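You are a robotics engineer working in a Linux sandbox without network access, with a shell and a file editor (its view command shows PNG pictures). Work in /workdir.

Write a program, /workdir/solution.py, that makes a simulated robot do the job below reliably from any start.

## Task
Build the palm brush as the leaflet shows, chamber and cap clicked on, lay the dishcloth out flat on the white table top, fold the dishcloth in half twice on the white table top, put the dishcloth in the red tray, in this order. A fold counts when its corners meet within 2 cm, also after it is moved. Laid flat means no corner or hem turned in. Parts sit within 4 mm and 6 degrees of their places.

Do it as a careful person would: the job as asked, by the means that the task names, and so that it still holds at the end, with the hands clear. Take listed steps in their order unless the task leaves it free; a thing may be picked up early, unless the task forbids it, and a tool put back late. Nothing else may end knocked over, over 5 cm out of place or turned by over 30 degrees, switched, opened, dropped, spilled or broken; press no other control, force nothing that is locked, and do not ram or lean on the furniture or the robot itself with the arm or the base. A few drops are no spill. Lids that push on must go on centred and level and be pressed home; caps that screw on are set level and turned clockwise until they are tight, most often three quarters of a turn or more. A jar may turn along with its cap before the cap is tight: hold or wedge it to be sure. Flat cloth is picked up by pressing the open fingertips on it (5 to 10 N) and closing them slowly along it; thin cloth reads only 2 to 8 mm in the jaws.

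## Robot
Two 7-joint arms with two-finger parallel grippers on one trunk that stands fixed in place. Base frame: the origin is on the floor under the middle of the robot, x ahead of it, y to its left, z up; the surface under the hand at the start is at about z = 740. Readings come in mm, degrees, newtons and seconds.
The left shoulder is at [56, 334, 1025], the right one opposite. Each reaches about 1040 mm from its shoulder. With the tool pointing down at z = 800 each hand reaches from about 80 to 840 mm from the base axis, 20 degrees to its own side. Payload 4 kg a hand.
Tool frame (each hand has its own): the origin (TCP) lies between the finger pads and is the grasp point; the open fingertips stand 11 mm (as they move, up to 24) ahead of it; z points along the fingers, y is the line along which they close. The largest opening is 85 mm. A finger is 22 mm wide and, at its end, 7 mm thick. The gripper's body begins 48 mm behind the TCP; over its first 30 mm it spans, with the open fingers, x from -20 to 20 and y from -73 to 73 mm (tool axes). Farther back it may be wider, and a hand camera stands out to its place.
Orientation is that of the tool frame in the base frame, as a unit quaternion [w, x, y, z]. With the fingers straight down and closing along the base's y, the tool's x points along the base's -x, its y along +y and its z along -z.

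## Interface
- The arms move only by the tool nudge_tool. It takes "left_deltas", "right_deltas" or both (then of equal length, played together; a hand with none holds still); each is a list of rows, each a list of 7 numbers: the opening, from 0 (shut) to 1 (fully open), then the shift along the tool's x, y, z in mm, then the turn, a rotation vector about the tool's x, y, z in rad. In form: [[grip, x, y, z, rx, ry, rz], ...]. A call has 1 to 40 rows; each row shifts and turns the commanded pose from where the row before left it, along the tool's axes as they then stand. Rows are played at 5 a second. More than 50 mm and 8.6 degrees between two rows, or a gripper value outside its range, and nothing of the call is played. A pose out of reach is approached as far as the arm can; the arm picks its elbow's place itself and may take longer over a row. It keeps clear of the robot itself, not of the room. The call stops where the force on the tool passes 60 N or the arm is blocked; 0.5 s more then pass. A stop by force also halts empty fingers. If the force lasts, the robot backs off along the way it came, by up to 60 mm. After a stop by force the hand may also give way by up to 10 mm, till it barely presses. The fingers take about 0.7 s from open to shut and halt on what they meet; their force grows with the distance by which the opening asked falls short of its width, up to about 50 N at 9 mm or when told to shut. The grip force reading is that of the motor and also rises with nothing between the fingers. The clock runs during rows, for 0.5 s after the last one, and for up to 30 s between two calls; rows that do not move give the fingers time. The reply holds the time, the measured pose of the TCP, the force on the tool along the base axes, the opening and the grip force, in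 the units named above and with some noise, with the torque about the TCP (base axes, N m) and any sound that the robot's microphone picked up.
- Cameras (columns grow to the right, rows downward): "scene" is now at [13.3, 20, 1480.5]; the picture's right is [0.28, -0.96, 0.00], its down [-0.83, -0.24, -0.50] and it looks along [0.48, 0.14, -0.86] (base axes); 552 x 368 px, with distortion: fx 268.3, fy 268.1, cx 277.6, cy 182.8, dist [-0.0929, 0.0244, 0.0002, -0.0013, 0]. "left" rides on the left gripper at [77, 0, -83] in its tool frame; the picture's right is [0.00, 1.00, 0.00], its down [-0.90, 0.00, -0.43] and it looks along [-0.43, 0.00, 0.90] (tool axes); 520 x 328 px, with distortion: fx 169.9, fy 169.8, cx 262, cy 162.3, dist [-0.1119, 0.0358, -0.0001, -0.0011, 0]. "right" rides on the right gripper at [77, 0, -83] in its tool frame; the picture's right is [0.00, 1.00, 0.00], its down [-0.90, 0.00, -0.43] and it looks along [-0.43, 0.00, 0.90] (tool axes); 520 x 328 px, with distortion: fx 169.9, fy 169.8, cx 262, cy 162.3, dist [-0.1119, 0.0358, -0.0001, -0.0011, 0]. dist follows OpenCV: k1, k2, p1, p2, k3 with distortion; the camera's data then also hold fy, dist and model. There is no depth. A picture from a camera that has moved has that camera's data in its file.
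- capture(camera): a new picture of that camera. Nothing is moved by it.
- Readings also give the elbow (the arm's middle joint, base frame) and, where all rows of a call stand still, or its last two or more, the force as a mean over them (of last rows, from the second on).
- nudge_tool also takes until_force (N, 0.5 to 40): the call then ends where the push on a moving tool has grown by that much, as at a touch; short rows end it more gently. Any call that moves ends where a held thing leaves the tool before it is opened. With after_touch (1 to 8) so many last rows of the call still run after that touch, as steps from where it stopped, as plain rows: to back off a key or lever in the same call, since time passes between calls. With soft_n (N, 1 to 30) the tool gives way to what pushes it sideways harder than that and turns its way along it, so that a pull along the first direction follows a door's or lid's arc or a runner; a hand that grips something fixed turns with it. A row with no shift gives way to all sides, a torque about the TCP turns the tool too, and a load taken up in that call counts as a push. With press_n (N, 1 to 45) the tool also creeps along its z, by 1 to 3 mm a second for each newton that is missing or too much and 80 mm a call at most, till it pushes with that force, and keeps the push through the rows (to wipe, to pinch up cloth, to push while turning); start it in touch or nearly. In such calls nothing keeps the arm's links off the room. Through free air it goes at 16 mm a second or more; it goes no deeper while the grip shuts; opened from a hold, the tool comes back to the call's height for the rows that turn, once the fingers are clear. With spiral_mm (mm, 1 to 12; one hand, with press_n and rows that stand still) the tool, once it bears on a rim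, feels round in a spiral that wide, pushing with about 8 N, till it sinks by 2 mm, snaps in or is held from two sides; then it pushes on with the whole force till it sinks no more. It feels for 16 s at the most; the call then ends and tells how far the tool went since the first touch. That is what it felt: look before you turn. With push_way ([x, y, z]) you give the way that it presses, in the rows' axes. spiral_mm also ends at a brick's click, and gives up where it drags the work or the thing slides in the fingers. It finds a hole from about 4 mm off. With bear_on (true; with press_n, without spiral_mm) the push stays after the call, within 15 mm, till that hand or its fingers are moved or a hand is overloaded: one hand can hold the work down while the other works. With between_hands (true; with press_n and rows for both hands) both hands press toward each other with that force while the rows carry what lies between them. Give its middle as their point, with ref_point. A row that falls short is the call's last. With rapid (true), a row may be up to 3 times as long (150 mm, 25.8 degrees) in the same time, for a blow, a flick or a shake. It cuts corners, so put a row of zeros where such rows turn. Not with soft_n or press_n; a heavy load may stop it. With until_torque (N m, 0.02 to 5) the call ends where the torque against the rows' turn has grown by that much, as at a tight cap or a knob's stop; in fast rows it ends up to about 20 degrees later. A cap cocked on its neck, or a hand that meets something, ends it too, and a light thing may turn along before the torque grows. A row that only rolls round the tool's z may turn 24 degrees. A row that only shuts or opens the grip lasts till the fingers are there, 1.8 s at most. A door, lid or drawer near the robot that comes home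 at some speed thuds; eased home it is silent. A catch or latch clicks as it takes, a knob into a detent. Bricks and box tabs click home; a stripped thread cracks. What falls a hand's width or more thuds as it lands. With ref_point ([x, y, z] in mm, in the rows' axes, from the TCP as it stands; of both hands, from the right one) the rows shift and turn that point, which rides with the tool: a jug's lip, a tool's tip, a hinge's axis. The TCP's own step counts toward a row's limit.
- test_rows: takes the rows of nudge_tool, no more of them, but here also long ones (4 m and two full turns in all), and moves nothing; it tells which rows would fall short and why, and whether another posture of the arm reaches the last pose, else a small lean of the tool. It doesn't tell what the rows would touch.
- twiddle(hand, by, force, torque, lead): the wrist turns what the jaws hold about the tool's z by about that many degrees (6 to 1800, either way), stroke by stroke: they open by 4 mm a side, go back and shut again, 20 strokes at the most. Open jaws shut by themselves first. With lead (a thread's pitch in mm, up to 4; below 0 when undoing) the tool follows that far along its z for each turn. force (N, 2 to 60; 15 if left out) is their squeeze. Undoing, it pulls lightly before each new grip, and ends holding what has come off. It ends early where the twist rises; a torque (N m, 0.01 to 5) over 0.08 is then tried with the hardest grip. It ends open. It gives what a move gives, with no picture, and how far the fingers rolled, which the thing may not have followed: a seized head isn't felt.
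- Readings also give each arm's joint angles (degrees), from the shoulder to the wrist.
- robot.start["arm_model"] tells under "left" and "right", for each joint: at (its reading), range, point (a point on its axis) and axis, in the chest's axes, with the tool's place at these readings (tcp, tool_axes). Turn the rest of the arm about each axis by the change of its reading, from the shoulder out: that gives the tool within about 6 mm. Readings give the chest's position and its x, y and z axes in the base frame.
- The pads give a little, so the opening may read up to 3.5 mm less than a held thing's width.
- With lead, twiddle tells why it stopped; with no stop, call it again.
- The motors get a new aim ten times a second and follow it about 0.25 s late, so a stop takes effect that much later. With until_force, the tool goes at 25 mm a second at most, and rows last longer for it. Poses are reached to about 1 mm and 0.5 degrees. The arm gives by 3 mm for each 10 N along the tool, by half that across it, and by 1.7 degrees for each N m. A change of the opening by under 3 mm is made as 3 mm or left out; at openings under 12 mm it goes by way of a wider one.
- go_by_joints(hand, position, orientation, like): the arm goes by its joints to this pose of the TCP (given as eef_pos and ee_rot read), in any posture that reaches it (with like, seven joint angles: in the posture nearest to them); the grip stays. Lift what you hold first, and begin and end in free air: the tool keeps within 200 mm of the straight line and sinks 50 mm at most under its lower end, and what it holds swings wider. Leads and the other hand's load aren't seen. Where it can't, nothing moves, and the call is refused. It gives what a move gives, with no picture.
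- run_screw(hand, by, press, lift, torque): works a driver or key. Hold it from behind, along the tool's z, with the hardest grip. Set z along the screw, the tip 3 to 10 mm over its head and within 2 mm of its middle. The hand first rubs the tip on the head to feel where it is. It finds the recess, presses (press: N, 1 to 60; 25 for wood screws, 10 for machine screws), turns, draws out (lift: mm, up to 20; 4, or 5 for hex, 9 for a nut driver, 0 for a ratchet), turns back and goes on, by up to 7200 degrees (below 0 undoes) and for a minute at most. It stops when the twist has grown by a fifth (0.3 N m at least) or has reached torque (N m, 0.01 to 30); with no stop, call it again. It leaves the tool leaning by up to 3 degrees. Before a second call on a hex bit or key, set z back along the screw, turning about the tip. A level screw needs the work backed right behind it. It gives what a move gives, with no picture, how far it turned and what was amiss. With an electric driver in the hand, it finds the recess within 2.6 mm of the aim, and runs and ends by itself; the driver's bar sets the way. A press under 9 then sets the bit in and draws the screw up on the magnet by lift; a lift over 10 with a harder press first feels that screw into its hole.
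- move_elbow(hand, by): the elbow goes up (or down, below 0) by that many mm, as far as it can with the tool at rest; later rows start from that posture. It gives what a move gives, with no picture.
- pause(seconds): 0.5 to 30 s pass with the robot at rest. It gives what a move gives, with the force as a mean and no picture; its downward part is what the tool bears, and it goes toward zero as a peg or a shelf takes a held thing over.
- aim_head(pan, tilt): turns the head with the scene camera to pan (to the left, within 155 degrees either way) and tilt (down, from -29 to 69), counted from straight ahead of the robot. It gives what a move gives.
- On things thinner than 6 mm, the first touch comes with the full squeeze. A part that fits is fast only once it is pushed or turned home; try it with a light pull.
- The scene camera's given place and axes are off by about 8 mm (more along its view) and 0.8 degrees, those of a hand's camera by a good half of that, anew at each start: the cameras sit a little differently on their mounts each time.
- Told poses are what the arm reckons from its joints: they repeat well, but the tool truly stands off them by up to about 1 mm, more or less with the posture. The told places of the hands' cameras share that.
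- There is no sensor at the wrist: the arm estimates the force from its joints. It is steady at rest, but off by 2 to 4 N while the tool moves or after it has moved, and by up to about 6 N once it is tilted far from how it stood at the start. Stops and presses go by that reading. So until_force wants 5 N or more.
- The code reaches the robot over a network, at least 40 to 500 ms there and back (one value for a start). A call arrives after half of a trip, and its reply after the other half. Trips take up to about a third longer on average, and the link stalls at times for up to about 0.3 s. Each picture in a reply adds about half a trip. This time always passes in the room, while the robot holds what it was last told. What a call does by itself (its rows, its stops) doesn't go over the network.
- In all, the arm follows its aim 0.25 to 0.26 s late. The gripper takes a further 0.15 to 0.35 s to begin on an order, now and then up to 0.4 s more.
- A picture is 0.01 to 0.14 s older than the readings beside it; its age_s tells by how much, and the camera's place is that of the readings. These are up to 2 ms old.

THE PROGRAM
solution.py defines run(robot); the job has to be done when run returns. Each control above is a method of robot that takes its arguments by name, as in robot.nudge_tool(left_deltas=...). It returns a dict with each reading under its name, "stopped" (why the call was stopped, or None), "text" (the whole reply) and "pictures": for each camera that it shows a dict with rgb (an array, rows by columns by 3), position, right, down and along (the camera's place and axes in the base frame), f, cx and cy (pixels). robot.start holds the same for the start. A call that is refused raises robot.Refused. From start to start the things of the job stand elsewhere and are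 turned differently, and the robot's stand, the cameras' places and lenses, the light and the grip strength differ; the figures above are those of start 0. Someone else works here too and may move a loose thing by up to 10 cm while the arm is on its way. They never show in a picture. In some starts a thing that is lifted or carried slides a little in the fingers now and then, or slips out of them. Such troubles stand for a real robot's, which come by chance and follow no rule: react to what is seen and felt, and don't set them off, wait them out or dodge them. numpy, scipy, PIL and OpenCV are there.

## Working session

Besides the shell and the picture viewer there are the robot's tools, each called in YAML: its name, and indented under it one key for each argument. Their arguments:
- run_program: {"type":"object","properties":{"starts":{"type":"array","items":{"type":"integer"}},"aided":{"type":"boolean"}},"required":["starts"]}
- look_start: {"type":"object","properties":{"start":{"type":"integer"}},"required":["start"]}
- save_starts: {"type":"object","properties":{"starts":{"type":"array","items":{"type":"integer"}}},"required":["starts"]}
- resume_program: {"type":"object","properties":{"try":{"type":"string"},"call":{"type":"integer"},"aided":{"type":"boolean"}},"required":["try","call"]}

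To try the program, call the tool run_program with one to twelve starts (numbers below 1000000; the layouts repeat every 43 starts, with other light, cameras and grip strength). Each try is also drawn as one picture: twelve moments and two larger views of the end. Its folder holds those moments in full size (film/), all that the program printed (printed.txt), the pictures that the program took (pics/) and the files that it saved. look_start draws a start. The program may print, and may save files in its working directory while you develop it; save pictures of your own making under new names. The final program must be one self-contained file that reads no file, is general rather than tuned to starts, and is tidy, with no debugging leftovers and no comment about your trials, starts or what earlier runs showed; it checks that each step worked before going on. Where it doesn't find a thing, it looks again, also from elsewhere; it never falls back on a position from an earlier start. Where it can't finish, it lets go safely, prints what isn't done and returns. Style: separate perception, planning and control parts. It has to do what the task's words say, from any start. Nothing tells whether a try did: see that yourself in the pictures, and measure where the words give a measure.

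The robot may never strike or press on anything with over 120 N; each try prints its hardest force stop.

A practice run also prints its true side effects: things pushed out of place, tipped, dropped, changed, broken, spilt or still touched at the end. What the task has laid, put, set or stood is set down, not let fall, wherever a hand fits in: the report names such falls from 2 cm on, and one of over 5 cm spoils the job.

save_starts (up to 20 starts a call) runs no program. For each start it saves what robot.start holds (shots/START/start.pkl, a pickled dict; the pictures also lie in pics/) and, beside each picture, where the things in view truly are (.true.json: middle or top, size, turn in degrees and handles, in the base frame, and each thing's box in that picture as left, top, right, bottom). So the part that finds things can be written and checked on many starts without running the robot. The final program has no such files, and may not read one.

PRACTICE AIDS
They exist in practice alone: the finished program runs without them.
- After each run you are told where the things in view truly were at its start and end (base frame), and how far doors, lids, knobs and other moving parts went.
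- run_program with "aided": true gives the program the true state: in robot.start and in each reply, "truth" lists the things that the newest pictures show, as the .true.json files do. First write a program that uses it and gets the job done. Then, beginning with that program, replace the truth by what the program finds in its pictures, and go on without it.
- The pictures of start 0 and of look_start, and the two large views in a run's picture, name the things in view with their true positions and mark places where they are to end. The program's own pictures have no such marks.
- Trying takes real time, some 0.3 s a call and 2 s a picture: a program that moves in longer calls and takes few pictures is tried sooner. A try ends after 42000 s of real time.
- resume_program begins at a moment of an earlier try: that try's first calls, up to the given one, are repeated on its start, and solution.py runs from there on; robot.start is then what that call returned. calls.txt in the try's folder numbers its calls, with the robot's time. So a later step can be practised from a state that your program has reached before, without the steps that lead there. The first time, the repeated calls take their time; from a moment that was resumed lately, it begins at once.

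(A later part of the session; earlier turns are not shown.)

run_program:
  starts: [1094,1095,1096,1097,1098,1099,1100,1101,1102,1103,1104,1105]

```text
start 1094: the program ran to its end; ended at 708 s after 309 calls; force stops 0; side effects: none; picture: runs/192_start1094/film.png
truly, at the start (base frame, mm): drip dish middle [604.0, -54.0, 756.0], turned 121.0 degrees; drain grid middle [650.0, 207.0, 748.0], turned -12.0 degrees; bristle head middle [572.0, 323.0, 758.0], turned -74.0 degrees; soap chamber middle [539.0, 141.0, 759.0], turned -14.0 degrees; push cap middle [634.0, 118.0, 750.0], turned -48.0 degrees; dishcloth middle [570.0, -272.0, 759.0], its own corners [[499.0, -212.0, 741.0], [533.0, -331.0, 741.0], [695.0, -354.0, 741.0], [594.0, -142.0, 741.0]], 37% lying open; white table top top [610.0, 150.0, 740.0], turned 90.0 degrees; set tray top [351.0, 129.0, 744.0], turned -88.0 degrees; sandal soap middle [455.0, 315.0, 749.0], turned -81.0 degrees; sampler box right back ear middle [511.0, 414.0, 741.0], turned to 0.0 degrees (shut 90.0, open 0.0); sampler box right lid wing middle [598.0, 425.0, 741.0], turned to 0.0 degrees (shut 90.0, open 0.0); sampler box right side middle [422.0, 414.0, 741.0], turned to -0.0 degrees (shut 90.0, open 0.0); rose soap middle [370.0, 315.0, 749.0], turned -95.0 degrees; sampler box back wall middle [511.0, 520.0, 741.0], turned to -0.0 degrees (shut 90.0, open 0.0); sampler box lid middle [595.0, 520.0, 741.0], turned to -0.0 degrees (shut 90.0, open 0.0); sampler box right front ear middle [332.0, 414.0, 741.0], turned to -0.0 degrees (shut 90.0, open 0.0)
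truly, at the end (base frame, mm): drip dish middle [604.0, -54.0, 756.0], turned 121.0 degrees; bristle head middle [604.0, -55.0, 782.0], turned -109.0 degrees; soap chamber middle [604.0, -55.0, 812.0], turned -28.0 degrees; push cap middle [604.0, -55.0, 835.0], turned 23.0 degrees; dishcloth middle [354.0, 124.0, 748.0], its own corners [[415.0, 199.0, 751.0], [416.0, 202.0, 745.0], [416.0, 200.0, 747.0], [413.0, 204.0, 748.0]], 26% lying open; white table top top [610.0, 150.0, 740.0], turned 90.0 degrees; set tray top [351.0, 129.0, 744.0], turned -88.0 degrees; sampler box left side middle [422.0, 626.0, 741.0], turned to -0.0 degrees (shut 90.0, open 0.0); sampler box left front ear middle [332.0, 626.0, 741.0], turned to -0.0 degrees (shut 90.0, open 0.0); sampler box middle [422.0, 520.0, 741.0], turned -90.0 degrees; sampler box front wall middle [333.0, 520.0, 741.0], turned to -0.0 degrees (shut 90.0, open 0.0); neem soap middle [415.0, 725.0, 749.0], turned -88.0 degrees; sampler box wall top middle [305.0, 520.0, 741.0], turned to -0.0 degrees (shut 90.0, open 0.0); sampler box left back ear middle [511.0, 626.0, 741.0], turned to 0.0 degrees (shut 90.0, open 0.0); lemon soap middle [330.0, 725.0, 749.0], turned -102.0 degrees; sampler box inner wall middle [277.0, 520.0, 741.0], turned to -0.0 degrees (shut 90.0, open 0.0)
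truly, parts that move: sampler box right back ear turns from 90 (shut) to 0 (open) degrees: 0 at the start, 0 to 0 on the way, 0 at the end; sampler box right lid wing turns from 90 (shut) to 0 (open) degrees: 0 at the start, 0 to 0 on the way, 0 at the end; sampler box right side turns from 90 (shut) to 0 (open) degrees: -0 at the start, -0 to -0 on the way, -0 at the end; sampler box back wall turns from 90 (shut) to 0 (open) degrees: -0 at the start, -0 to -0 on the way, -0 at the end; sampler box lid turns from 90 (shut) to 0 (open) degrees: -0 at the start, -0 to -0 on the way, -0 at the end; sampler box right front ear turns from 90 (shut) to 0 (open) degrees: -0 at the start, -0 to -0 on the way, -0 at the end; sampler box left side turns from 90 (shut) to 0 (open) degrees: -0 at the start, -0 to -0 on the way, -0 at the end; sampler box left front ear turns from 90 (shut) to 0 (open) degrees: -0 at the start, -0 to -0 on the way, -0 at the end
The drain grid is in place.
The bristle head is in place.
The soap chamber is in place.
fit the push cap: the fingers missed the push cap
The push cap is in place.
The job is done.

start 1095: the program ran to its end; ended at 567 s after 300 calls; force stops 0; side effects: none; picture: runs/192_start1095/film.png
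truly, at the start (base frame, mm): drip dish middle [538.0, -22.0, 756.0], turned -94.0 degrees; drain grid middle [623.0, 270.0, 748.0], turned 114.0 degrees; bristle head middle [646.0, -6.0, 758.0], turned -83.0 degrees; soap chamber middle [580.0, 150.0, 759.0], turned 20.0 degrees; push cap middle [659.0, 188.0, 750.0], turned 16.0 degrees; dishcloth middle [576.0, -287.0, 759.0], its own corners [[551.0, -259.0, 741.0], [551.0, -340.0, 743.0], [648.0, -375.0, 741.0], [653.0, -174.0, 741.0]], 31% lying open; white table top top [610.0, 150.0, 740.0], turned 90.0 degrees; set tray top [353.0, 40.0, 744.0], turned -96.0 degrees; sandal soap middle [455.0, 315.0, 749.0], turned -81.0 degrees; rose soap middle [370.0, 315.0, 749.0], turned -95.0 degrees; sampler box right back ear middle [511.0, 414.0, 741.0], turned to 0.0 degrees (shut 90.0, open 0.0); sampler box right side middle [422.0, 414.0, 741.0], turned to -0.0 degrees (shut 90.0, open 0.0); sampler box right lid wing middle [598.0, 425.0, 741.0], turned to 0.0 degrees (shut 90.0, open 0.0); sampler box right front ear middle [332.0, 414.0, 741.0], turned to -0.0 degrees (shut 90.0, open 0.0); red tray middle [353.0, 40.0, 754.0], turned -96.0 degrees; sampler box back wall middle [511.0, 520.0, 741.0], turned to -0.0 degrees (shut 90.0, open 0.0)
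truly, at the end (base frame, mm): drip dish middle [538.0, -22.0, 756.0], turned -94.0 degrees; drain grid middle [538.0, -21.0, 756.0], turned 83.0 degrees; bristle head middle [538.0, -22.0, 782.0], turned -80.0 degrees; soap chamber middle [538.0, -22.0, 812.0], turned 1.0 degrees; push cap middle [538.0, -22.0, 835.0], turned 82.0 degrees; dishcloth middle [355.0, 43.0, 748.0], its own corners [[424.0, 112.0, 749.0], [429.0, 110.0, 745.0], [428.0, 108.0, 747.0], [422.0, 116.0, 747.0]], 26% lying open; white table top top [610.0, 150.0, 740.0], turned 90.0 degrees; set tray top [353.0, 40.0, 744.0], turned -96.0 degrees; sampler box left side middle [422.0, 626.0, 741.0], turned to -0.0 degrees (shut 90.0, open 0.0); sampler box left front ear middle [332.0, 626.0, 741.0], turned to -0.0 degrees (shut 90.0, open 0.0); sampler box middle [422.0, 520.0, 741.0], turned -90.0 degrees; sampler box front wall middle [333.0, 520.0, 741.0], turned to -0.0 degrees (shut 90.0, open 0.0); neem soap middle [415.0, 725.0, 749.0], turned -88.0 degrees; sampler box wall top middle [305.0, 520.0, 741.0], turned to -0.0 degrees (shut 90.0, open 0.0); lemon soap middle [330.0, 725.0, 749.0], turned -102.0 degrees; sampler box left back ear middle [511.0, 626.0, 741.0], turned to 0.0 degrees (shut 90.0, open 0.0)
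truly, parts that move: sampler box right back ear turns from 90 (shut) to 0 (open) degrees: 0 at the start, 0 to 0 on the way, 0 at the end; sampler box right side turns from 90 (shut) to 0 (open) degrees: -0 at the start, -0 to -0 on the way, -0 at the end; sampler box right lid wing turns from 90 (shut) to 0 (open) degrees: 0 at the start, 0 to 0 on the way, 0 at the end; sampler box right front ear turns from 90 (shut) to 0 (open) degrees: -0 at the start, -0 to -0 on the way, -0 at the end; sampler box back wall turns from 90 (shut) to 0 (open) degrees: -0 at the start, -0 to -0 on the way, -0 at the end; sampler box left side turns from 90 (shut) to 0 (open) degrees: -0 at the start, -0 to -0 on the way, -0 at the end; sampler box left front ear turns from 90 (shut) to 0 (open) degrees: -0 at the start, -0 to -0 on the way, -0 at the end; sampler box front wall turns from 90 (shut) to 0 (open) degrees: -0 at the start, -0 to -0 on the way, -0 at the end
fit the drain grid: the drain grid is not where it was seen
The drain grid is in place.
The bristle head is in place.
The soap chamber is in place.
The push cap is in place.
The job is done.

start 1096: the program ran to its end; ended at 587 s after 290 calls; force stops 0; side effects: none; picture: runs/192_start1096/film.png
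truly, at the start (base frame, mm): drip dish middle [619.0, 250.0, 756.0], turned -67.0 degrees; drain grid middle [706.0, -21.0, 748.0], turned 1.0 degrees; bristle head middle [463.0, -87.0, 758.0], turned -126.0 degrees; soap chamber middle [675.0, 97.0, 759.0], turned 116.0 degrees; push cap middle [581.0, 93.0, 750.0], turned -89.0 degrees; dishcloth middle [581.0, -275.0, 760.0], its own corners [[552.0, -246.0, 741.0], [533.0, -329.0, 741.0], [660.0, -363.0, 741.0], [677.0, -161.0, 741.0]], 35% lying open; white table top top [610.0, 150.0, 740.0], turned 90.0 degrees; set tray top [411.0, 126.0, 744.0], turned -63.0 degrees; sandal soap middle [455.0, 315.0, 749.0], turned -81.0 degrees; rose soap middle [370.0, 315.0, 749.0], turned -95.0 degrees; red tray middle [411.0, 126.0, 754.0], turned -63.0 degrees; sampler box right back ear middle [511.0, 414.0, 741.0], turned to 0.0 degrees (shut 90.0, open 0.0); sampler box right side middle [422.0, 414.0, 741.0], turned to -0.0 degrees (shut 90.0, open 0.0); sampler box right lid wing middle [598.0, 425.0, 741.0], turned to 0.0 degrees (shut 90.0, open 0.0); sampler box right front ear middle [332.0, 414.0, 741.0], turned to -0.0 degrees (shut 90.0, open 0.0); sampler box back wall middle [511.0, 520.0, 741.0], turned to -0.0 degrees (shut 90.0, open 0.0)
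truly, at the end (base frame, mm): drip dish middle [619.0, 250.0, 756.0], turned -67.0 degrees; bristle head middle [618.0, 250.0, 782.0], turned -88.0 degrees; soap chamber middle [618.0, 250.0, 812.0], turned 127.0 degrees; push cap middle [618.0, 250.0, 835.0], turned -102.0 degrees; dishcloth middle [414.0, 126.0, 748.0], its own corners [[442.0, 218.0, 751.0], [440.0, 223.0, 745.0], [441.0, 221.0, 747.0], [442.0, 221.0, 748.0]], 26% lying open; white table top top [610.0, 150.0, 740.0], turned 90.0 degrees; set tray top [411.0, 126.0, 744.0], turned -63.0 degrees; sampler box left side middle [422.0, 626.0, 741.0], turned to -0.0 degrees (shut 90.0, open 0.0); sampler box left front ear middle [332.0, 626.0, 741.0], turned to -0.0 degrees (shut 90.0, open 0.0); sampler box middle [422.0, 520.0, 741.0], turned -90.0 degrees; sampler box front wall middle [333.0, 520.0, 741.0], turned to -0.0 degrees (shut 90.0, open 0.0); neem soap middle [415.0, 725.0, 749.0], turned -88.0 degrees; sampler box wall top middle [305.0, 520.0, 741.0], turned to -0.0 degrees (shut 90.0, open 0.0); lemon soap middle [330.0, 725.0, 749.0], turned -102.0 degrees; sampler box left back ear middle [511.0, 626.0, 741.0], turned to 0.0 degrees (shut 90.0, open 0.0); sampler box inner wall middle [277.0, 520.0, 741.0], turned to -0.0 degrees (shut 90.0, open 0.0)
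truly, parts that move: sampler box right back ear turns from 90 (shut) to 0 (open) degrees: 0 at the start, 0 to 0 on the way, 0 at the end; sampler box right side turns from 90 (shut) to 0 (open) degrees: -0 at the start, -0 to -0 on the way, -0 at the end; sampler box right lid wing turns from 90 (shut) to 0 (open) degrees: 0 at the start, 0 to 0 on the way, 0 at the end; sampler box right front ear turns from 90 (shut) to 0 (open) degrees: -0 at the start, -0 to -0 on the way, -0 at the end; sampler box back wall turns from 90 (shut) to 0 (open) degrees: -0 at the start, -0 to -0 on the way, -0 at the end; sampler box left side turns from 90 (shut) to 0 (open) degrees: -0 at the start, -0 to -0 on the way, -0 at the end; sampler box left front ear turns from 90 (shut) to 0 (open) degrees: -0 at the start, -0 to -0 on the way, -0 at the end; sampler box front wall turns from 90 (shut) to 0 (open) degrees: -0 at the start, -0 to -0 on the way, -0 at the end
The drain grid is in place.
The bristle head is in place.
The soap chamber is in place.
The push cap is in place.
The job is done.

start 1097: the program ran to its end; ended at 606 s after 306 calls; force stops 0; side effects: none; picture: runs/192_start1097/film.png
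truly, at the start (base frame, mm): drip dish middle [599.0, 99.0, 756.0], turned 170.0 degrees; drain grid middle [619.0, -62.0, 748.0], turned 91.0 degrees; bristle head middle [435.0, 182.0, 758.0], turned -24.0 degrees; soap chamber middle [704.0, 230.0, 759.0], turned 153.0 degrees; push cap middle [545.0, 214.0, 750.0], turned 22.0 degrees; dishcloth middle [525.0, -266.0, 761.0], its own corners [[494.0, -245.0, 741.0], [477.0, -325.0, 741.0], [626.0, -334.0, 741.0], [582.0, -150.0, 741.0]], 28% lying open; white table top top [610.0, 150.0, 740.0], turned 90.0 degrees; set tray top [408.0, -30.0, 744.0], turned -104.0 degrees; sandal soap middle [455.0, 315.0, 749.0], turned -81.0 degrees; rose soap middle [370.0, 315.0, 749.0], turned -95.0 degrees; sampler box right back ear middle [511.0, 414.0, 741.0], turned to 0.0 degrees (shut 90.0, open 0.0); sampler box right side middle [422.0, 414.0, 741.0], turned to -0.0 degrees (shut 90.0, open 0.0); sampler box right lid wing middle [598.0, 425.0, 741.0], turned to 0.0 degrees (shut 90.0, open 0.0); red tray middle [408.0, -30.0, 754.0], turned -104.0 degrees; sampler box right front ear middle [332.0, 414.0, 741.0], turned to -0.0 degrees (shut 90.0, open 0.0); sampler box back wall middle [511.0, 520.0, 741.0], turned to -0.0 degrees (shut 90.0, open 0.0)
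truly, at the end (base frame, mm): drip dish middle [599.0, 99.0, 756.0], turned 170.0 degrees; bristle head middle [600.0, 98.0, 782.0], turned -25.0 degrees; soap chamber middle [600.0, 98.0, 812.0], turned 153.0 degrees; push cap middle [600.0, 98.0, 835.0], turned 12.0 degrees; dishcloth middle [407.0, -33.0, 748.0], its own corners [[491.0, 18.0, 750.0], [491.0, 22.0, 745.0], [491.0, 19.0, 746.0], [492.0, 20.0, 748.0]], 26% lying open; white table top top [610.0, 150.0, 740.0], turned 90.0 degrees; set tray top [408.0, -30.0, 744.0], turned -104.0 degrees; sampler box left side middle [422.0, 626.0, 741.0], turned to -0.0 degrees (shut 90.0, open 0.0); sampler box left front ear middle [332.0, 626.0, 741.0], turned to -0.0 degrees (shut 90.0, open 0.0); sampler box middle [422.0, 520.0, 741.0], turned -90.0 degrees; sampler box front wall middle [333.0, 520.0, 741.0], turned to -0.0 degrees (shut 90.0, open 0.0); neem soap middle [415.0, 725.0, 749.0], turned -88.0 degrees; sampler box wall top middle [305.0, 520.0, 741.0], turned to -0.0 degrees (shut 90.0, open 0.0); lemon soap middle [330.0, 725.0, 749.0], turned -102.0 degrees; sampler box left back ear middle [511.0, 626.0, 741.0], turned to 0.0 degrees (shut 90.0, open 0.0); sampler box inner wall middle [277.0, 520.0, 741.0], turned to -0.0 degrees (shut 90.0, open 0.0)
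truly, parts that move: sampler box right back ear turns from 90 (shut) to 0 (open) degrees: 0 at the start, 0 to 0 on the way, 0 at the end; sampler box right side turns from 90 (shut) to 0 (open) degrees: -0 at the start, -0 to -0 on the way, -0 at the end; sampler box right lid wing turns from 90 (shut) to 0 (open) degrees: 0 at the start, 0 to 0 on the way, 0 at the end; sampler box right front ear turns from 90 (shut) to 0 (open) degrees: -0 at the start, -0 to -0 on the way, -0 at the end; sampler box back wall turns from 90 (shut) to 0 (open) degrees: -0 at the start, -0 to -0 on the way, -0 at the end; sampler box left side turns from 90 (shut) to 0 (open) degrees: -0 at the start, -0 to -0 on the way, -0 at the end; sampler box left front ear turns from 90 (shut) to 0 (open) degrees: -0 at the start, -0 to -0 on the way, -0 at the end; sampler box front wall turns from 90 (shut) to 0 (open) degrees: -0 at the start, -0 to -0 on the way, -0 at the end
The drain grid is in place.
The bristle head is in place.
The soap chamber is in place.
The push cap is in place.
The job is done.

start 1098: the program ran to its end; ended at 582 s after 318 calls; force stops 0; side effects: none; picture: runs/192_start1098/film.png
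truly, at the start (base frame, mm): drip dish middle [570.0, -77.0, 756.0], turned 96.0 degrees; drain grid middle [683.0, -10.0, 748.0], turned 157.0 degrees; bristle head middle [650.0, 172.0, 758.0], turned -26.0 degrees; soap chamber middle [567.0, 78.0, 759.0], turned 17.0 degrees; push cap middle [548.0, 181.0, 750.0], turned -118.0 degrees; dishcloth middle [634.0, -328.0, 756.0], its own corners [[589.0, -314.0, 743.0], [583.0, -408.0, 748.0], [741.0, -388.0, 741.0], [659.0, -200.0, 741.0]], 32% lying open; white table top top [660.0, 100.0, 740.0], turned 90.0 degrees; set tray top [394.0, -11.0, 744.0], turned -91.0 degrees; sandal soap middle [505.0, 265.0, 749.0], turned -81.0 degrees; rose soap middle [420.0, 265.0, 749.0], turned -95.0 degrees; sampler box right side middle [472.0, 364.0, 741.0], turned to -0.0 degrees (shut 90.0, open 0.0); sampler box right back ear middle [561.0, 364.0, 741.0], turned to 0.0 degrees (shut 90.0, open 0.0); red tray middle [394.0, -11.0, 754.0], turned -91.0 degrees; sampler box right front ear middle [382.0, 364.0, 741.0], turned to -0.0 degrees (shut 90.0, open 0.0); sampler box right lid wing middle [648.0, 375.0, 741.0], turned to 0.0 degrees (shut 90.0, open 0.0); sampler box middle [472.0, 470.0, 741.0], turned -90.0 degrees
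truly, at the end (base frame, mm): drip dish middle [570.0, -77.0, 756.0], turned 96.0 degrees; drain grid middle [571.0, -76.0, 756.0], turned 71.0 degrees; bristle head middle [571.0, -77.0, 782.0], turned -52.0 degrees; soap chamber middle [571.0, -77.0, 812.0], turned 7.0 degrees; push cap middle [571.0, -77.0, 835.0], turned -140.0 degrees; dishcloth middle [398.0, -10.0, 748.0], its own corners [[467.0, 57.0, 750.0], [470.0, 62.0, 745.0], [469.0, 60.0, 748.0], [465.0, 60.0, 749.0]], 24% lying open; white table top top [660.0, 100.0, 740.0], turned 90.0 degrees; set tray top [394.0, -11.0, 744.0], turned -91.0 degrees; sampler box left front ear middle [382.0, 576.0, 741.0], turned to -0.0 degrees (shut 90.0, open 0.0); lemon soap middle [380.0, 675.0, 749.0], turned -102.0 degrees; neem soap middle [465.0, 675.0, 749.0], turned -88.0 degrees; sampler box left side middle [472.0, 576.0, 741.0], turned to -0.0 degrees (shut 90.0, open 0.0); sampler box front wall middle [383.0, 470.0, 741.0], turned to -0.0 degrees (shut 90.0, open 0.0); sampler box wall top middle [355.0, 470.0, 741.0], turned to -0.0 degrees (shut 90.0, open 0.0); sampler box inner wall middle [327.0, 470.0, 741.0], turned to -0.0 degrees (shut 90.0, open 0.0); sampler box middle [472.0, 470.0, 741.0], turned -90.0 degrees
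truly, parts that move: sampler box right side turns from 90 (shut) to 0 (open) degrees: -0 at the start, -0 to -0 on the way, -0 at the end; sampler box right back ear turns from 90 (shut) to 0 (open) degrees: 0 at the start, 0 to 0 on the way, 0 at the end; sampler box right front ear turns from 90 (shut) to 0 (open) degrees: -0 at the start, -0 to -0 on the way, -0 at the end; sampler box right lid wing turns from 90 (shut) to 0 (open) degrees: 0 at the start, 0 to 0 on the way, 0 at the end; sampler box left front ear turns from 90 (shut) to 0 (open) degrees: -0 at the start, -0 to -0 on the way, -0 at the end; sampler box left side turns from 90 (shut) to 0 (open) degrees: -0 at the start, -0 to -0 on the way, -0 at the end; sampler box front wall turns from 90 (shut) to 0 (open) degrees: -0 at the start, -0 to -0 on the way, -0 at the end; sampler box wall top turns from 90 (shut) to 0 (open) degrees: -0 at the start, -0 to -0 on the way, -0 at the end
The drain grid is in place.
The bristle head is in place.
The soap chamber is in place.
The push cap is in place.
check the brush: the brush stood 2.0 mm off the middle
The job is done.

start 1099: the program ran to its end; ended at 739 s after 312 calls; force stops 0; side effects: none; picture: runs/192_start1099/film.png
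truly, at the start (base frame, mm): drip dish middle [664.0, -18.0, 756.0], turned -145.0 degrees; drain grid middle [770.0, 142.0, 748.0], turned -13.0 degrees; bristle head middle [624.0, 108.0, 758.0], turned -137.0 degrees; soap chamber middle [615.0, 238.0, 759.0], turned -61.0 degrees; push cap middle [570.0, -61.0, 750.0], turned 135.0 degrees; dishcloth middle [623.0, -292.0, 759.0], its own corners [[588.0, -248.0, 741.0], [575.0, -349.0, 741.0], [675.0, -337.0, 741.0], [622.0, -191.0, 743.0]], 29% lying open; white table top top [660.0, 150.0, 740.0], turned 90.0 degrees; set tray top [400.0, 53.0, 744.0], turned -104.0 degrees; sandal soap middle [505.0, 315.0, 749.0], turned -81.0 degrees; rose soap middle [420.0, 315.0, 749.0], turned -95.0 degrees; sampler box right side middle [472.0, 414.0, 741.0], turned to -0.0 degrees (shut 90.0, open 0.0); sampler box right back ear middle [561.0, 414.0, 741.0], turned to 0.0 degrees (shut 90.0, open 0.0); sampler box right front ear middle [382.0, 414.0, 741.0], turned to -0.0 degrees (shut 90.0, open 0.0); red tray middle [400.0, 53.0, 754.0], turned -104.0 degrees; sampler box right lid wing middle [648.0, 425.0, 741.0], turned to 0.0 degrees (shut 90.0, open 0.0); sampler box middle [472.0, 520.0, 741.0], turned -90.0 degrees
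truly, at the end (base frame, mm): drip dish middle [665.0, -18.0, 756.0], turned -145.0 degrees; drain grid middle [665.0, -17.0, 756.0], turned 13.0 degrees; bristle head middle [665.0, -20.0, 782.0], turned -144.0 degrees; soap chamber middle [665.0, -20.0, 812.0], turned -81.0 degrees; push cap middle [665.0, -20.0, 835.0], turned 136.0 degrees; dishcloth middle [400.0, 46.0, 748.0], its own corners [[480.0, 103.0, 750.0], [480.0, 105.0, 745.0], [480.0, 103.0, 747.0], [480.0, 107.0, 748.0]], 26% lying open; white table top top [660.0, 150.0, 740.0], turned 90.0 degrees; set tray top [400.0, 53.0, 744.0], turned -104.0 degrees; sampler box left front ear middle [382.0, 626.0, 741.0], turned to -0.0 degrees (shut 90.0, open 0.0); sampler box front wall middle [383.0, 520.0, 741.0], turned to -0.0 degrees (shut 90.0, open 0.0); sampler box left side middle [472.0, 626.0, 741.0], turned to -0.0 degrees (shut 90.0, open 0.0); sampler box wall top middle [355.0, 520.0, 741.0], turned to -0.0 degrees (shut 90.0, open 0.0); sampler box inner wall middle [327.0, 520.0, 741.0], turned to -0.0 degrees (shut 90.0, open 0.0); lemon soap middle [380.0, 725.0, 749.0], turned -102.0 degrees; sampler box middle [472.0, 520.0, 741.0], turned -90.0 degrees; neem soap middle [465.0, 725.0, 749.0], turned -88.0 degrees
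truly, parts that move: sampler box right side turns from 90 (shut) to 0 (open) degrees: -0 at the start, -0 to -0 on the way, -0 at the end; sampler box right back ear turns from 90 (shut) to 0 (open) degrees: 0 at the start, 0 to 0 on the way, 0 at the end; sampler box right front ear turns from 90 (shut) to 0 (open) degrees: -0 at the start, -0 to -0 on the way, -0 at the end; sampler box right lid wing turns from 90 (shut) to 0 (open) degrees: 0 at the start, 0 to 0 on the way, 0 at the end; sampler box left front ear turns from 90 (shut) to 0 (open) degrees: -0 at the start, -0 to -0 on the way, -0 at the end; sampler box front wall turns from 90 (shut) to 0 (open) degrees: -0 at the start, -0 to -0 on the way, -0 at the end; sampler box left side turns from 90 (shut) to 0 (open) degrees: -0 at the start, -0 to -0 on the way, -0 at the end; sampler box wall top turns from 90 (shut) to 0 (open) degrees: -0 at the start, -0 to -0 on the way, -0 at the end
The drain grid is in place.
The bristle head is in place.
The soap chamber is in place.
The push cap is in place.
check the brush: the brush stood 2.5 mm off the middle
The job is done.

start 1100: the program ran to its end; ended at 1290 s after 609 calls; force stops 0; side effects: none; picture: runs/192_start1100/film.png
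truly, at the start (base frame, mm): drip dish middle [630.0, 39.0, 756.0], turned -74.0 degrees; drain grid middle [651.0, 238.0, 748.0], turned -43.0 degrees; bristle head middle [504.0, 67.0, 758.0], turned -111.0 degrees; soap chamber middle [547.0, 168.0, 759.0], turned -127.0 degrees; push cap middle [491.0, -38.0, 750.0], turned 128.0 degrees; dishcloth middle [565.0, -282.0, 761.0], its own corners [[509.0, -242.0, 741.0], [536.0, -344.0, 746.0], [640.0, -319.0, 741.0], [569.0, -166.0, 741.0]], 28% lying open; white table top top [610.0, 150.0, 740.0], turned 90.0 degrees; set tray top [336.0, 57.0, 744.0], turned -86.0 degrees; sandal soap middle [455.0, 315.0, 749.0], turned -81.0 degrees; rose soap middle [370.0, 315.0, 749.0], turned -95.0 degrees; sampler box right back ear middle [511.0, 414.0, 741.0], turned to 0.0 degrees (shut 90.0, open 0.0); sampler box right side middle [422.0, 414.0, 741.0], turned to -0.0 degrees (shut 90.0, open 0.0); sampler box right lid wing middle [598.0, 425.0, 741.0], turned to 0.0 degrees (shut 90.0, open 0.0); sampler box right front ear middle [332.0, 414.0, 741.0], turned to -0.0 degrees (shut 90.0, open 0.0); red tray middle [336.0, 57.0, 754.0], turned -86.0 degrees; brush leaflet middle [819.0, -118.0, 873.0], turned -97.0 degrees
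truly, at the end (base frame, mm): drip dish middle [630.0, 39.0, 756.0], turned -74.0 degrees; bristle head middle [629.0, 38.0, 782.0], turned -107.0 degrees; soap chamber middle [629.0, 38.0, 812.0], turned -135.0 degrees; push cap middle [629.0, 38.0, 835.0], turned 127.0 degrees; dishcloth middle [562.0, -267.0, 750.0], its own corners [[620.0, -343.0, 741.0], [522.0, -316.0, 741.0], [629.0, -88.0, 748.0], [449.0, -247.0, 751.0]], 50% lying open; white table top top [610.0, 150.0, 740.0], turned 90.0 degrees; set tray top [329.0, 80.0, 744.0], turned -89.0 degrees; sampler box left side middle [422.0, 626.0, 741.0], turned to -0.0 degrees (shut 90.0, open 0.0); sampler box left front ear middle [332.0, 626.0, 741.0], turned to -0.0 degrees (shut 90.0, open 0.0); sampler box middle [422.0, 520.0, 741.0], turned -90.0 degrees; sampler box front wall middle [333.0, 520.0, 741.0], turned to -0.0 degrees (shut 90.0, open 0.0); neem soap middle [415.0, 725.0, 749.0], turned -88.0 degrees; sampler box wall top middle [305.0, 520.0, 741.0], turned to -0.0 degrees (shut 90.0, open 0.0); lemon soap middle [330.0, 725.0, 749.0], turned -102.0 degrees; sampler box left back ear middle [511.0, 626.0, 741.0], turned to 0.0 degrees (shut 90.0, open 0.0); sampler box inner wall middle [278.0, 520.0, 741.0], turned to -0.0 degrees (shut 90.0, open 0.0)
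truly, parts that move: sampler box right back ear turns from 90 (shut) to 0 (open) degrees: 0 at the start, 0 to 0 on the way, 0 at the end; sampler box right side turns from 90 (shut) to 0 (open) degrees: -0 at the start, -0 to -0 on the way, -0 at the end; sampler box right lid wing turns from 90 (shut) to 0 (open) degrees: 0 at the start, 0 to 0 on the way, 0 at the end; sampler box right front ear turns from 90 (shut) to 0 (open) degrees: -0 at the start, -0 to -0 on the way, -0 at the end; sampler box left side turns from 90 (shut) to 0 (open) degrees: -0 at the start, -0 to -0 on the way, -0 at the end; sampler box left front ear turns from 90 (shut) to 0 (open) degrees: -0 at the start, -0 to -0 on the way, -0 at the end; sampler box front wall turns from 90 (shut) to 0 (open) degrees: -0 at the start, -0 to -0 on the way, -0 at the end; sampler box wall top turns from 90 (shut) to 0 (open) degrees: -0 at the start, -0 to -0 on the way, -0 at the end
The drain grid is in place.
The bristle head is in place.
The soap chamber is in place.
The push cap is in place.
go on with the dishcloth: a hand holds too little of the cloth
Giving up: the dishcloth does not come to lie as it should. Not done: lay the dishcloth flat, fold it twice, put it in the tray.

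start 1101: the program ran to its end; ended at 617 s after 304 calls; force stops 0; side effects: none; picture: runs/192_start1101/film.png
truly, at the start (base frame, mm): drip dish middle [713.0, -61.0, 756.0], turned 73.0 degrees; drain grid middle [721.0, 154.0, 748.0], turned -48.0 degrees; bristle head middle [586.0, 106.0, 758.0], turned 47.0 degrees; soap chamber middle [686.0, 34.0, 759.0], turned 94.0 degrees; push cap middle [579.0, -6.0, 750.0], turned -152.0 degrees; dishcloth middle [640.0, -312.0, 758.0], its own corners [[597.0, -284.0, 741.0], [600.0, -374.0, 741.0], [710.0, -378.0, 741.0], [631.0, -215.0, 741.0]], 32% lying open; white table top top [660.0, 100.0, 740.0], turned 90.0 degrees; set tray top [408.0, -65.0, 744.0], turned -95.0 degrees; rose soap middle [420.0, 265.0, 749.0], turned -95.0 degrees; sandal soap middle [505.0, 265.0, 749.0], turned -81.0 degrees; red tray middle [408.0, -65.0, 754.0], turned -95.0 degrees; sampler box right side middle [472.0, 364.0, 741.0], turned to -0.0 degrees (shut 90.0, open 0.0); sampler box right front ear middle [382.0, 364.0, 741.0], turned to -0.0 degrees (shut 90.0, open 0.0); sampler box right back ear middle [561.0, 364.0, 741.0], turned to 0.0 degrees (shut 90.0, open 0.0)
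truly, at the end (base frame, mm): drip dish middle [713.0, -61.0, 756.0], turned 73.0 degrees; drain grid middle [714.0, -61.0, 756.0], turned -77.0 degrees; bristle head middle [714.0, -60.0, 782.0], turned 30.0 degrees; soap chamber middle [714.0, -60.0, 812.0], turned 101.0 degrees; push cap middle [714.0, -60.0, 835.0], turned -161.0 degrees; dishcloth middle [414.0, -70.0, 748.0], its own corners [[474.0, 1.0, 750.0], [486.0, 5.0, 745.0], [487.0, 2.0, 750.0], [476.0, 3.0, 748.0]], 26% lying open; white table top top [660.0, 100.0, 740.0], turned 90.0 degrees; set tray top [408.0, -65.0, 744.0], turned -95.0 degrees; sampler box left front ear middle [382.0, 576.0, 741.0], turned to -0.0 degrees (shut 90.0, open 0.0); lemon soap middle [380.0, 675.0, 749.0], turned -102.0 degrees; neem soap middle [465.0, 675.0, 749.0], turned -88.0 degrees; sampler box left side middle [472.0, 576.0, 741.0], turned to -0.0 degrees (shut 90.0, open 0.0); sampler box front wall middle [383.0, 470.0, 741.0], turned to -0.0 degrees (shut 90.0, open 0.0); sampler box wall top middle [355.0, 470.0, 741.0], turned to -0.0 degrees (shut 90.0, open 0.0); sampler box inner wall middle [327.0, 470.0, 741.0], turned to -0.0 degrees (shut 90.0, open 0.0); sampler box middle [472.0, 470.0, 741.0], turned -90.0 degrees
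truly, parts that move: sampler box right side turns from 90 (shut) to 0 (open) degrees: -0 at the start, -0 to -0 on the way, -0 at the end; sampler box right front ear turns from 90 (shut) to 0 (open) degrees: -0 at the start, -0 to -0 on the way, -0 at the end; sampler box right back ear turns from 90 (shut) to 0 (open) degrees: 0 at the start, 0 to 0 on the way, 0 at the end; sampler box left front ear turns from 90 (shut) to 0 (open) degrees: -0 at the start, -0 to -0 on the way, -0 at the end; sampler box left side turns from 90 (shut) to 0 (open) degrees: -0 at the start, -0 to -0 on the way, -0 at the end; sampler box front wall turns from 90 (shut) to 0 (open) degrees: -0 at the start, -0 to -0 on the way, -0 at the end; sampler box wall top turns from 90 (shut) to 0 (open) degrees: -0 at the start, -0 to -0 on the way, -0 at the end; sampler box inner wall turns from 90 (shut) to 0 (open) degrees: -0 at the start, -0 to -0 on the way, -0 at the end
The drain grid is in place.
The bristle head is in place.
The soap chamber is in place.
The push cap is in place.
The job is done.

start 1102: the program ran to its end; ended at 595 s after 301 calls; force stops 0; side effects: none; picture: runs/192_start1102/film.png
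truly, at the start (base frame, mm): drip dish middle [586.0, 307.0, 756.0], turned 157.0 degrees; drain grid middle [555.0, 148.0, 748.0], turned 34.0 degrees; bristle head middle [580.0, -83.0, 758.0], turned -71.0 degrees; soap chamber middle [673.0, -64.0, 759.0], turned 173.0 degrees; push cap middle [639.0, 84.0, 750.0], turned 35.0 degrees; dishcloth middle [572.0, -280.0, 760.0], its own corners [[528.0, -221.0, 741.0], [527.0, -333.0, 741.0], [617.0, -345.0, 741.0], [595.0, -170.0, 741.0]], 29% lying open; white table top top [610.0, 150.0, 740.0], turned 90.0 degrees; set tray top [370.0, 0.0, 744.0], turned -69.0 degrees; red tray middle [370.0, 0.0, 754.0], turned -69.0 degrees; sandal soap middle [455.0, 315.0, 749.0], turned -81.0 degrees; rose soap middle [370.0, 315.0, 749.0], turned -95.0 degrees; sampler box right side middle [422.0, 414.0, 741.0], turned to -0.0 degrees (shut 90.0, open 0.0); sampler box right front ear middle [332.0, 414.0, 741.0], turned to -0.0 degrees (shut 90.0, open 0.0); sampler box right back ear middle [511.0, 414.0, 741.0], turned to 0.0 degrees (shut 90.0, open 0.0); brush leaflet middle [852.0, 28.0, 873.0], turned -100.0 degrees; sampler box right lid wing middle [598.0, 425.0, 741.0], turned to 0.0 degrees (shut 90.0, open 0.0)
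truly, at the end (base frame, mm): drip dish middle [586.0, 307.0, 756.0], turned 157.0 degrees; bristle head middle [586.0, 305.0, 782.0], turned -50.0 degrees; soap chamber middle [586.0, 305.0, 812.0], turned -171.0 degrees; push cap middle [586.0, 305.0, 835.0], turned 137.0 degrees; dishcloth middle [374.0, -8.0, 748.0], its own corners [[411.0, 78.0, 750.0], [410.0, 84.0, 745.0], [411.0, 82.0, 747.0], [416.0, 79.0, 748.0]], 26% lying open; white table top top [610.0, 150.0, 740.0], turned 90.0 degrees; set tray top [370.0, 0.0, 744.0], turned -69.0 degrees; sampler box left side middle [422.0, 626.0, 741.0], turned to -0.0 degrees (shut 90.0, open 0.0); sampler box left front ear middle [332.0, 626.0, 741.0], turned to -0.0 degrees (shut 90.0, open 0.0); sampler box middle [422.0, 520.0, 741.0], turned -90.0 degrees; sampler box front wall middle [333.0, 520.0, 741.0], turned to -0.0 degrees (shut 90.0, open 0.0); neem soap middle [415.0, 725.0, 749.0], turned -88.0 degrees; sampler box wall top middle [305.0, 520.0, 741.0], turned to -0.0 degrees (shut 90.0, open 0.0); lemon soap middle [330.0, 725.0, 749.0], turned -102.0 degrees; sampler box left back ear middle [511.0, 626.0, 741.0], turned to 0.0 degrees (shut 90.0, open 0.0); sampler box inner wall middle [277.0, 520.0, 741.0], turned to -0.0 degrees (shut 90.0, open 0.0)
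truly, parts that move: sampler box right side turns from 90 (shut) to 0 (open) degrees: -0 at the start, -0 to -0 on the way, -0 at the end; sampler box right front ear turns from 90 (shut) to 0 (open) degrees: -0 at the start, -0 to -0 on the way, -0 at the end; sampler box right back ear turns from 90 (shut) to 0 (open) degrees: 0 at the start, 0 to 0 on the way, 0 at the end; sampler box right lid wing turns from 90 (shut) to 0 (open) degrees: 0 at the start, 0 to 0 on the way, 0 at the end; sampler box left side turns from 90 (shut) to 0 (open) degrees: -0 at the start, -0 to -0 on the way, -0 at the end; sampler box left front ear turns from 90 (shut) to 0 (open) degrees: -0 at the start, -0 to -0 on the way, -0 at the end; sampler box front wall turns from 90 (shut) to 0 (open) degrees: -0 at the start, -0 to -0 on the way, -0 at the end; sampler box wall top turns from 90 (shut) to 0 (open) degrees: -0 at the start, -0 to -0 on the way, -0 at the end
The drain grid is in place.
The bristle head is in place.
The soap chamber is in place.
fit the push cap: the push cap is not where it was seen
The push cap is in place.
The job is done.

start 1103: the program ran to its end; ended at 602 s after 295 calls; force stops 0; side effects: none; picture: runs/192_start1103/film.png
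truly, at the start (base frame, mm): drip dish middle [637.0, -67.0, 756.0], turned 14.0 degrees; drain grid middle [523.0, 165.0, 748.0], turned 19.0 degrees; bristle head middle [608.0, 277.0, 758.0], turned -106.0 degrees; soap chamber middle [610.0, 161.0, 759.0], turned -139.0 degrees; push cap middle [601.0, 68.0, 750.0], turned 54.0 degrees; dishcloth middle [580.0, -323.0, 759.0], its own corners [[555.0, -284.0, 741.0], [541.0, -373.0, 741.0], [669.0, -435.0, 742.0], [643.0, -210.0, 741.0]], 33% lying open; white table top top [610.0, 150.0, 740.0], turned 90.0 degrees; set tray top [337.0, 40.0, 744.0], turned -95.0 degrees; sandal soap middle [455.0, 315.0, 749.0], turned -81.0 degrees; sampler box right back ear middle [511.0, 414.0, 741.0], turned to 0.0 degrees (shut 90.0, open 0.0); sampler box right lid wing middle [598.0, 425.0, 741.0], turned to 0.0 degrees (shut 90.0, open 0.0); sampler box right side middle [422.0, 414.0, 741.0], turned to -0.0 degrees (shut 90.0, open 0.0); rose soap middle [370.0, 315.0, 749.0], turned -95.0 degrees; sampler box lid middle [595.0, 520.0, 741.0], turned to -0.0 degrees (shut 90.0, open 0.0); sampler box back wall middle [511.0, 520.0, 741.0], turned to -0.0 degrees (shut 90.0, open 0.0); sampler box lid flap middle [675.0, 520.0, 741.0], turned to 0.0 degrees (shut 90.0, open 0.0)
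truly, at the end (base frame, mm): drip dish middle [638.0, -68.0, 756.0], turned 14.0 degrees; bristle head middle [639.0, -69.0, 782.0], turned -136.0 degrees; soap chamber middle [639.0, -69.0, 812.0], turned -157.0 degrees; push cap middle [639.0, -69.0, 835.0], turned 42.0 degrees; dishcloth middle [340.0, 34.0, 748.0], its own corners [[415.0, 98.0, 750.0], [414.0, 98.0, 745.0], [414.0, 97.0, 747.0], [416.0, 98.0, 748.0]], 26% lying open; white table top top [610.0, 150.0, 740.0], turned 90.0 degrees; set tray top [337.0, 40.0, 744.0], turned -95.0 degrees; sampler box left side middle [422.0, 626.0, 741.0], turned to -0.0 degrees (shut 90.0, open 0.0); sampler box left front ear middle [332.0, 626.0, 741.0], turned to -0.0 degrees (shut 90.0, open 0.0); sampler box middle [422.0, 520.0, 741.0], turned -90.0 degrees; sampler box front wall middle [333.0, 520.0, 741.0], turned to -0.0 degrees (shut 90.0, open 0.0); neem soap middle [415.0, 725.0, 749.0], turned -88.0 degrees; sampler box wall top middle [305.0, 520.0, 741.0], turned to -0.0 degrees (shut 90.0, open 0.0); sampler box left back ear middle [511.0, 626.0, 741.0], turned to 0.0 degrees (shut 90.0, open 0.0); lemon soap middle [330.0, 725.0, 749.0], turned -102.0 degrees; sampler box inner wall middle [277.0, 520.0, 741.0], turned to -0.0 degrees (shut 90.0, open 0.0)
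truly, parts that move: sampler box right back ear turns from 90 (shut) to 0 (open) degrees: 0 at the start, 0 to 0 on the way, 0 at the end; sampler box right lid wing turns from 90 (shut) to 0 (open) degrees: 0 at the start, 0 to 0 on the way, 0 at the end; sampler box right side turns from 90 (shut) to 0 (open) degrees: -0 at the start, -0 to -0 on the way, -0 at the end; sampler box lid turns from 90 (shut) to 0 (open) degrees: -0 at the start, -0 to -0 on the way, -0 at the end; sampler box back wall turns from 90 (shut) to 0 (open) degrees: -0 at the start, -0 to -0 on the way, -0 at the end; sampler box lid flap turns from 90 (shut) to 0 (open) degrees: 0 at the start, 0 to 0 on the way, 0 at the end; sampler box left side turns from 90 (shut) to 0 (open) degrees: -0 at the start, -0 to -0 on the way, -0 at the end; sampler box left front ear turns from 90 (shut) to 0 (open) degrees: -0 at the start, -0 to -0 on the way, -0 at the end
The drain grid is in place.
The bristle head is in place.
The soap chamber is in place.
The push cap is in place.
The job is done.

start 1104: the program ran to its end; ended at 635 s after 302 calls; force stops 0; side effects: none; picture: runs/192_start1104/film.png
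truly, at the start (base frame, mm): drip dish middle [519.0, 78.0, 756.0], turned -76.0 degrees; drain grid middle [657.0, 192.0, 748.0], turned 64.0 degrees; bristle head middle [525.0, 211.0, 758.0], turned -78.0 degrees; soap chamber middle [697.0, 296.0, 759.0], turned -105.0 degrees; push cap middle [663.0, 17.0, 750.0], turned 42.0 degrees; dishcloth middle [545.0, -290.0, 758.0], its own corners [[470.0, -266.0, 741.0], [529.0, -352.0, 741.0], [639.0, -289.0, 745.0], [550.0, -158.0, 741.0]], 29% lying open; white table top top [610.0, 150.0, 740.0], turned 90.0 degrees; set tray top [341.0, 113.0, 744.0], turned -96.0 degrees; sandal soap middle [455.0, 315.0, 749.0], turned -81.0 degrees; sampler box right back ear middle [511.0, 414.0, 741.0], turned to 0.0 degrees (shut 90.0, open 0.0); rose soap middle [370.0, 315.0, 749.0], turned -95.0 degrees; sampler box right side middle [422.0, 414.0, 741.0], turned to -0.0 degrees (shut 90.0, open 0.0); sampler box right lid wing middle [598.0, 425.0, 741.0], turned to 0.0 degrees (shut 90.0, open 0.0); sampler box right front ear middle [332.0, 414.0, 741.0], turned to -0.0 degrees (shut 90.0, open 0.0); red tray middle [341.0, 113.0, 754.0], turned -96.0 degrees; sampler box back wall middle [511.0, 520.0, 741.0], turned to -0.0 degrees (shut 90.0, open 0.0)
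truly, at the end (base frame, mm): drip dish middle [520.0, 78.0, 756.0], turned -76.0 degrees; bristle head middle [520.0, 78.0, 782.0], turned -92.0 degrees; soap chamber middle [520.0, 78.0, 812.0], turned -115.0 degrees; push cap middle [520.0, 78.0, 835.0], turned 115.0 degrees; dishcloth middle [342.0, 114.0, 748.0], its own corners [[410.0, 188.0, 748.0], [415.0, 181.0, 745.0], [414.0, 177.0, 747.0], [409.0, 188.0, 747.0]], 26% lying open; white table top top [610.0, 150.0, 740.0], turned 90.0 degrees; set tray top [341.0, 113.0, 744.0], turned -96.0 degrees; sampler box left side middle [422.0, 626.0, 741.0], turned to -0.0 degrees (shut 90.0, open 0.0); sampler box left front ear middle [332.0, 626.0, 741.0], turned to -0.0 degrees (shut 90.0, open 0.0); sampler box middle [422.0, 520.0, 741.0], turned -90.0 degrees; sampler box front wall middle [333.0, 520.0, 741.0], turned to -0.0 degrees (shut 90.0, open 0.0); neem soap middle [415.0, 725.0, 749.0], turned -88.0 degrees; sampler box wall top middle [305.0, 520.0, 741.0], turned to -0.0 degrees (shut 90.0, open 0.0); lemon soap middle [330.0, 725.0, 749.0], turned -102.0 degrees; sampler box left back ear middle [511.0, 626.0, 741.0], turned to 0.0 degrees (shut 90.0, open 0.0); sampler box inner wall middle [277.0, 520.0, 741.0], turned to -0.0 degrees (shut 90.0, open 0.0)
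truly, parts that move: sampler box right back ear turns from 90 (shut) to 0 (open) degrees: 0 at the start, 0 to 0 on the way, 0 at the end; sampler box right side turns from 90 (shut) to 0 (open) degrees: -0 at the start, -0 to -0 on the way, -0 at the end; sampler box right lid wing turns from 90 (shut) to 0 (open) degrees: 0 at the start, 0 to 0 on the way, 0 at the end; sampler box right front ear turns from 90 (shut) to 0 (open) degrees: -0 at the start, -0 to -0 on the way, -0 at the end; sampler box back wall turns from 90 (shut) to 0 (open) degrees: -0 at the start, -0 to -0 on the way, -0 at the end; sampler box left side turns from 90 (shut) to 0 (open) degrees: -0 at the start, -0 to -0 on the way, -0 at the end; sampler box left front ear turns from 90 (shut) to 0 (open) degrees: -0 at the start, -0 to -0 on the way, -0 at the end; sampler box front wall turns from 90 (shut) to 0 (open) degrees: -0 at the start, -0 to -0 on the way, -0 at the end
The drain grid is in place.
The bristle head is in place.
The soap chamber is in place.
The push cap is in place.
check the brush: the brush stood 2.1 mm off the middle
The job is done.

start 1105: the program ran to its end; ended at 577 s after 317 calls; force stops 0; side effects: none; picture: runs/192_start1105/film.png
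truly, at the start (base frame, mm): drip dish middle [639.0, -35.0, 756.0], turned 159.0 degrees; drain grid middle [581.0, 173.0, 748.0], turned 44.0 degrees; bristle head middle [611.0, 69.0, 758.0], turned -44.0 degrees; soap chamber middle [645.0, 267.0, 759.0], turned -88.0 degrees; push cap middle [661.0, 155.0, 750.0], turned -73.0 degrees; dishcloth middle [541.0, -291.0, 760.0], its own corners [[516.0, -267.0, 741.0], [506.0, -350.0, 742.0], [618.0, -363.0, 741.0], [621.0, -175.0, 741.0]], 29% lying open; white table top top [610.0, 150.0, 740.0], turned 90.0 degrees; set tray top [400.0, 142.0, 744.0], turned -100.0 degrees; sandal soap middle [455.0, 315.0, 749.0], turned -81.0 degrees; rose soap middle [370.0, 315.0, 749.0], turned -95.0 degrees; red tray middle [400.0, 142.0, 754.0], turned -100.0 degrees; sampler box right back ear middle [511.0, 414.0, 741.0], turned to 0.0 degrees (shut 90.0, open 0.0); sampler box right side middle [422.0, 414.0, 741.0], turned to -0.0 degrees (shut 90.0, open 0.0); sampler box right lid wing middle [598.0, 425.0, 741.0], turned to 0.0 degrees (shut 90.0, open 0.0); sampler box right front ear middle [332.0, 414.0, 741.0], turned to -0.0 degrees (shut 90.0, open 0.0); sampler box back wall middle [511.0, 520.0, 741.0], turned to -0.0 degrees (shut 90.0, open 0.0)
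truly, at the end (base frame, mm): drip dish middle [640.0, -34.0, 756.0], turned 159.0 degrees; bristle head middle [639.0, -34.0, 782.0], turned -48.0 degrees; soap chamber middle [639.0, -34.0, 812.0], turned -110.0 degrees; push cap middle [639.0, -34.0, 835.0], turned -85.0 degrees; dishcloth middle [409.0, 142.0, 748.0], its own corners [[484.0, 199.0, 751.0], [487.0, 208.0, 745.0], [485.0, 207.0, 747.0], [488.0, 201.0, 748.0]], 26% lying open; white table top top [610.0, 150.0, 740.0], turned 90.0 degrees; set tray top [400.0, 142.0, 744.0], turned -100.0 degrees; sampler box left side middle [422.0, 626.0, 741.0], turned to -0.0 degrees (shut 90.0, open 0.0); sampler box left front ear middle [332.0, 626.0, 741.0], turned to -0.0 degrees (shut 90.0, open 0.0); sampler box middle [422.0, 520.0, 741.0], turned -90.0 degrees; sampler box front wall middle [333.0, 520.0, 741.0], turned to -0.0 degrees (shut 90.0, open 0.0); neem soap middle [415.0, 725.0, 749.0], turned -88.0 degrees; sampler box wall top middle [305.0, 520.0, 741.0], turned to -0.0 degrees (shut 90.0, open 0.0); lemon soap middle [330.0, 725.0, 749.0], turned -102.0 degrees; sampler box left back ear middle [511.0, 626.0, 741.0], turned to 0.0 degrees (shut 90.0, open 0.0); sampler box inner wall middle [277.0, 520.0, 741.0], turned to -0.0 degrees (shut 90.0, open 0.0)
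truly, parts that move: sampler box right back ear turns from 90 (shut) to 0 (open) degrees: 0 at the start, 0 to 0 on the way, 0 at the end; sampler box right side turns from 90 (shut) to 0 (open) degrees: -0 at the start, -0 to -0 on the way, -0 at the end; sampler box right lid wing turns from 90 (shut) to 0 (open) degrees: 0 at the start, 0 to 0 on the way, 0 at the end; sampler box right front ear turns from 90 (shut) to 0 (open) degrees: -0 at the start, -0 to -0 on the way, -0 at the end; sampler box back wall turns from 90 (shut) to 0 (open) degrees: -0 at the start, -0 to -0 on the way, -0 at the end; sampler box left side turns from 90 (shut) to 0 (open) degrees: -0 at the start, -0 to -0 on the way, -0 at the end; sampler box left front ear turns from 90 (shut) to 0 (open) degrees: -0 at the start, -0 to -0 on the way, -0 at the end; sampler box front wall turns from 90 (shut) to 0 (open) degrees: -0 at the start, -0 to -0 on the way, -0 at the end
The drain grid is in place.
The bristle head is in place.
The soap chamber is in place.
The push cap is in place.
check the brush: the brush stood 2.8 mm off the middle
check the brush: the brush stood 2.1 mm off the middle
The job is done.
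```

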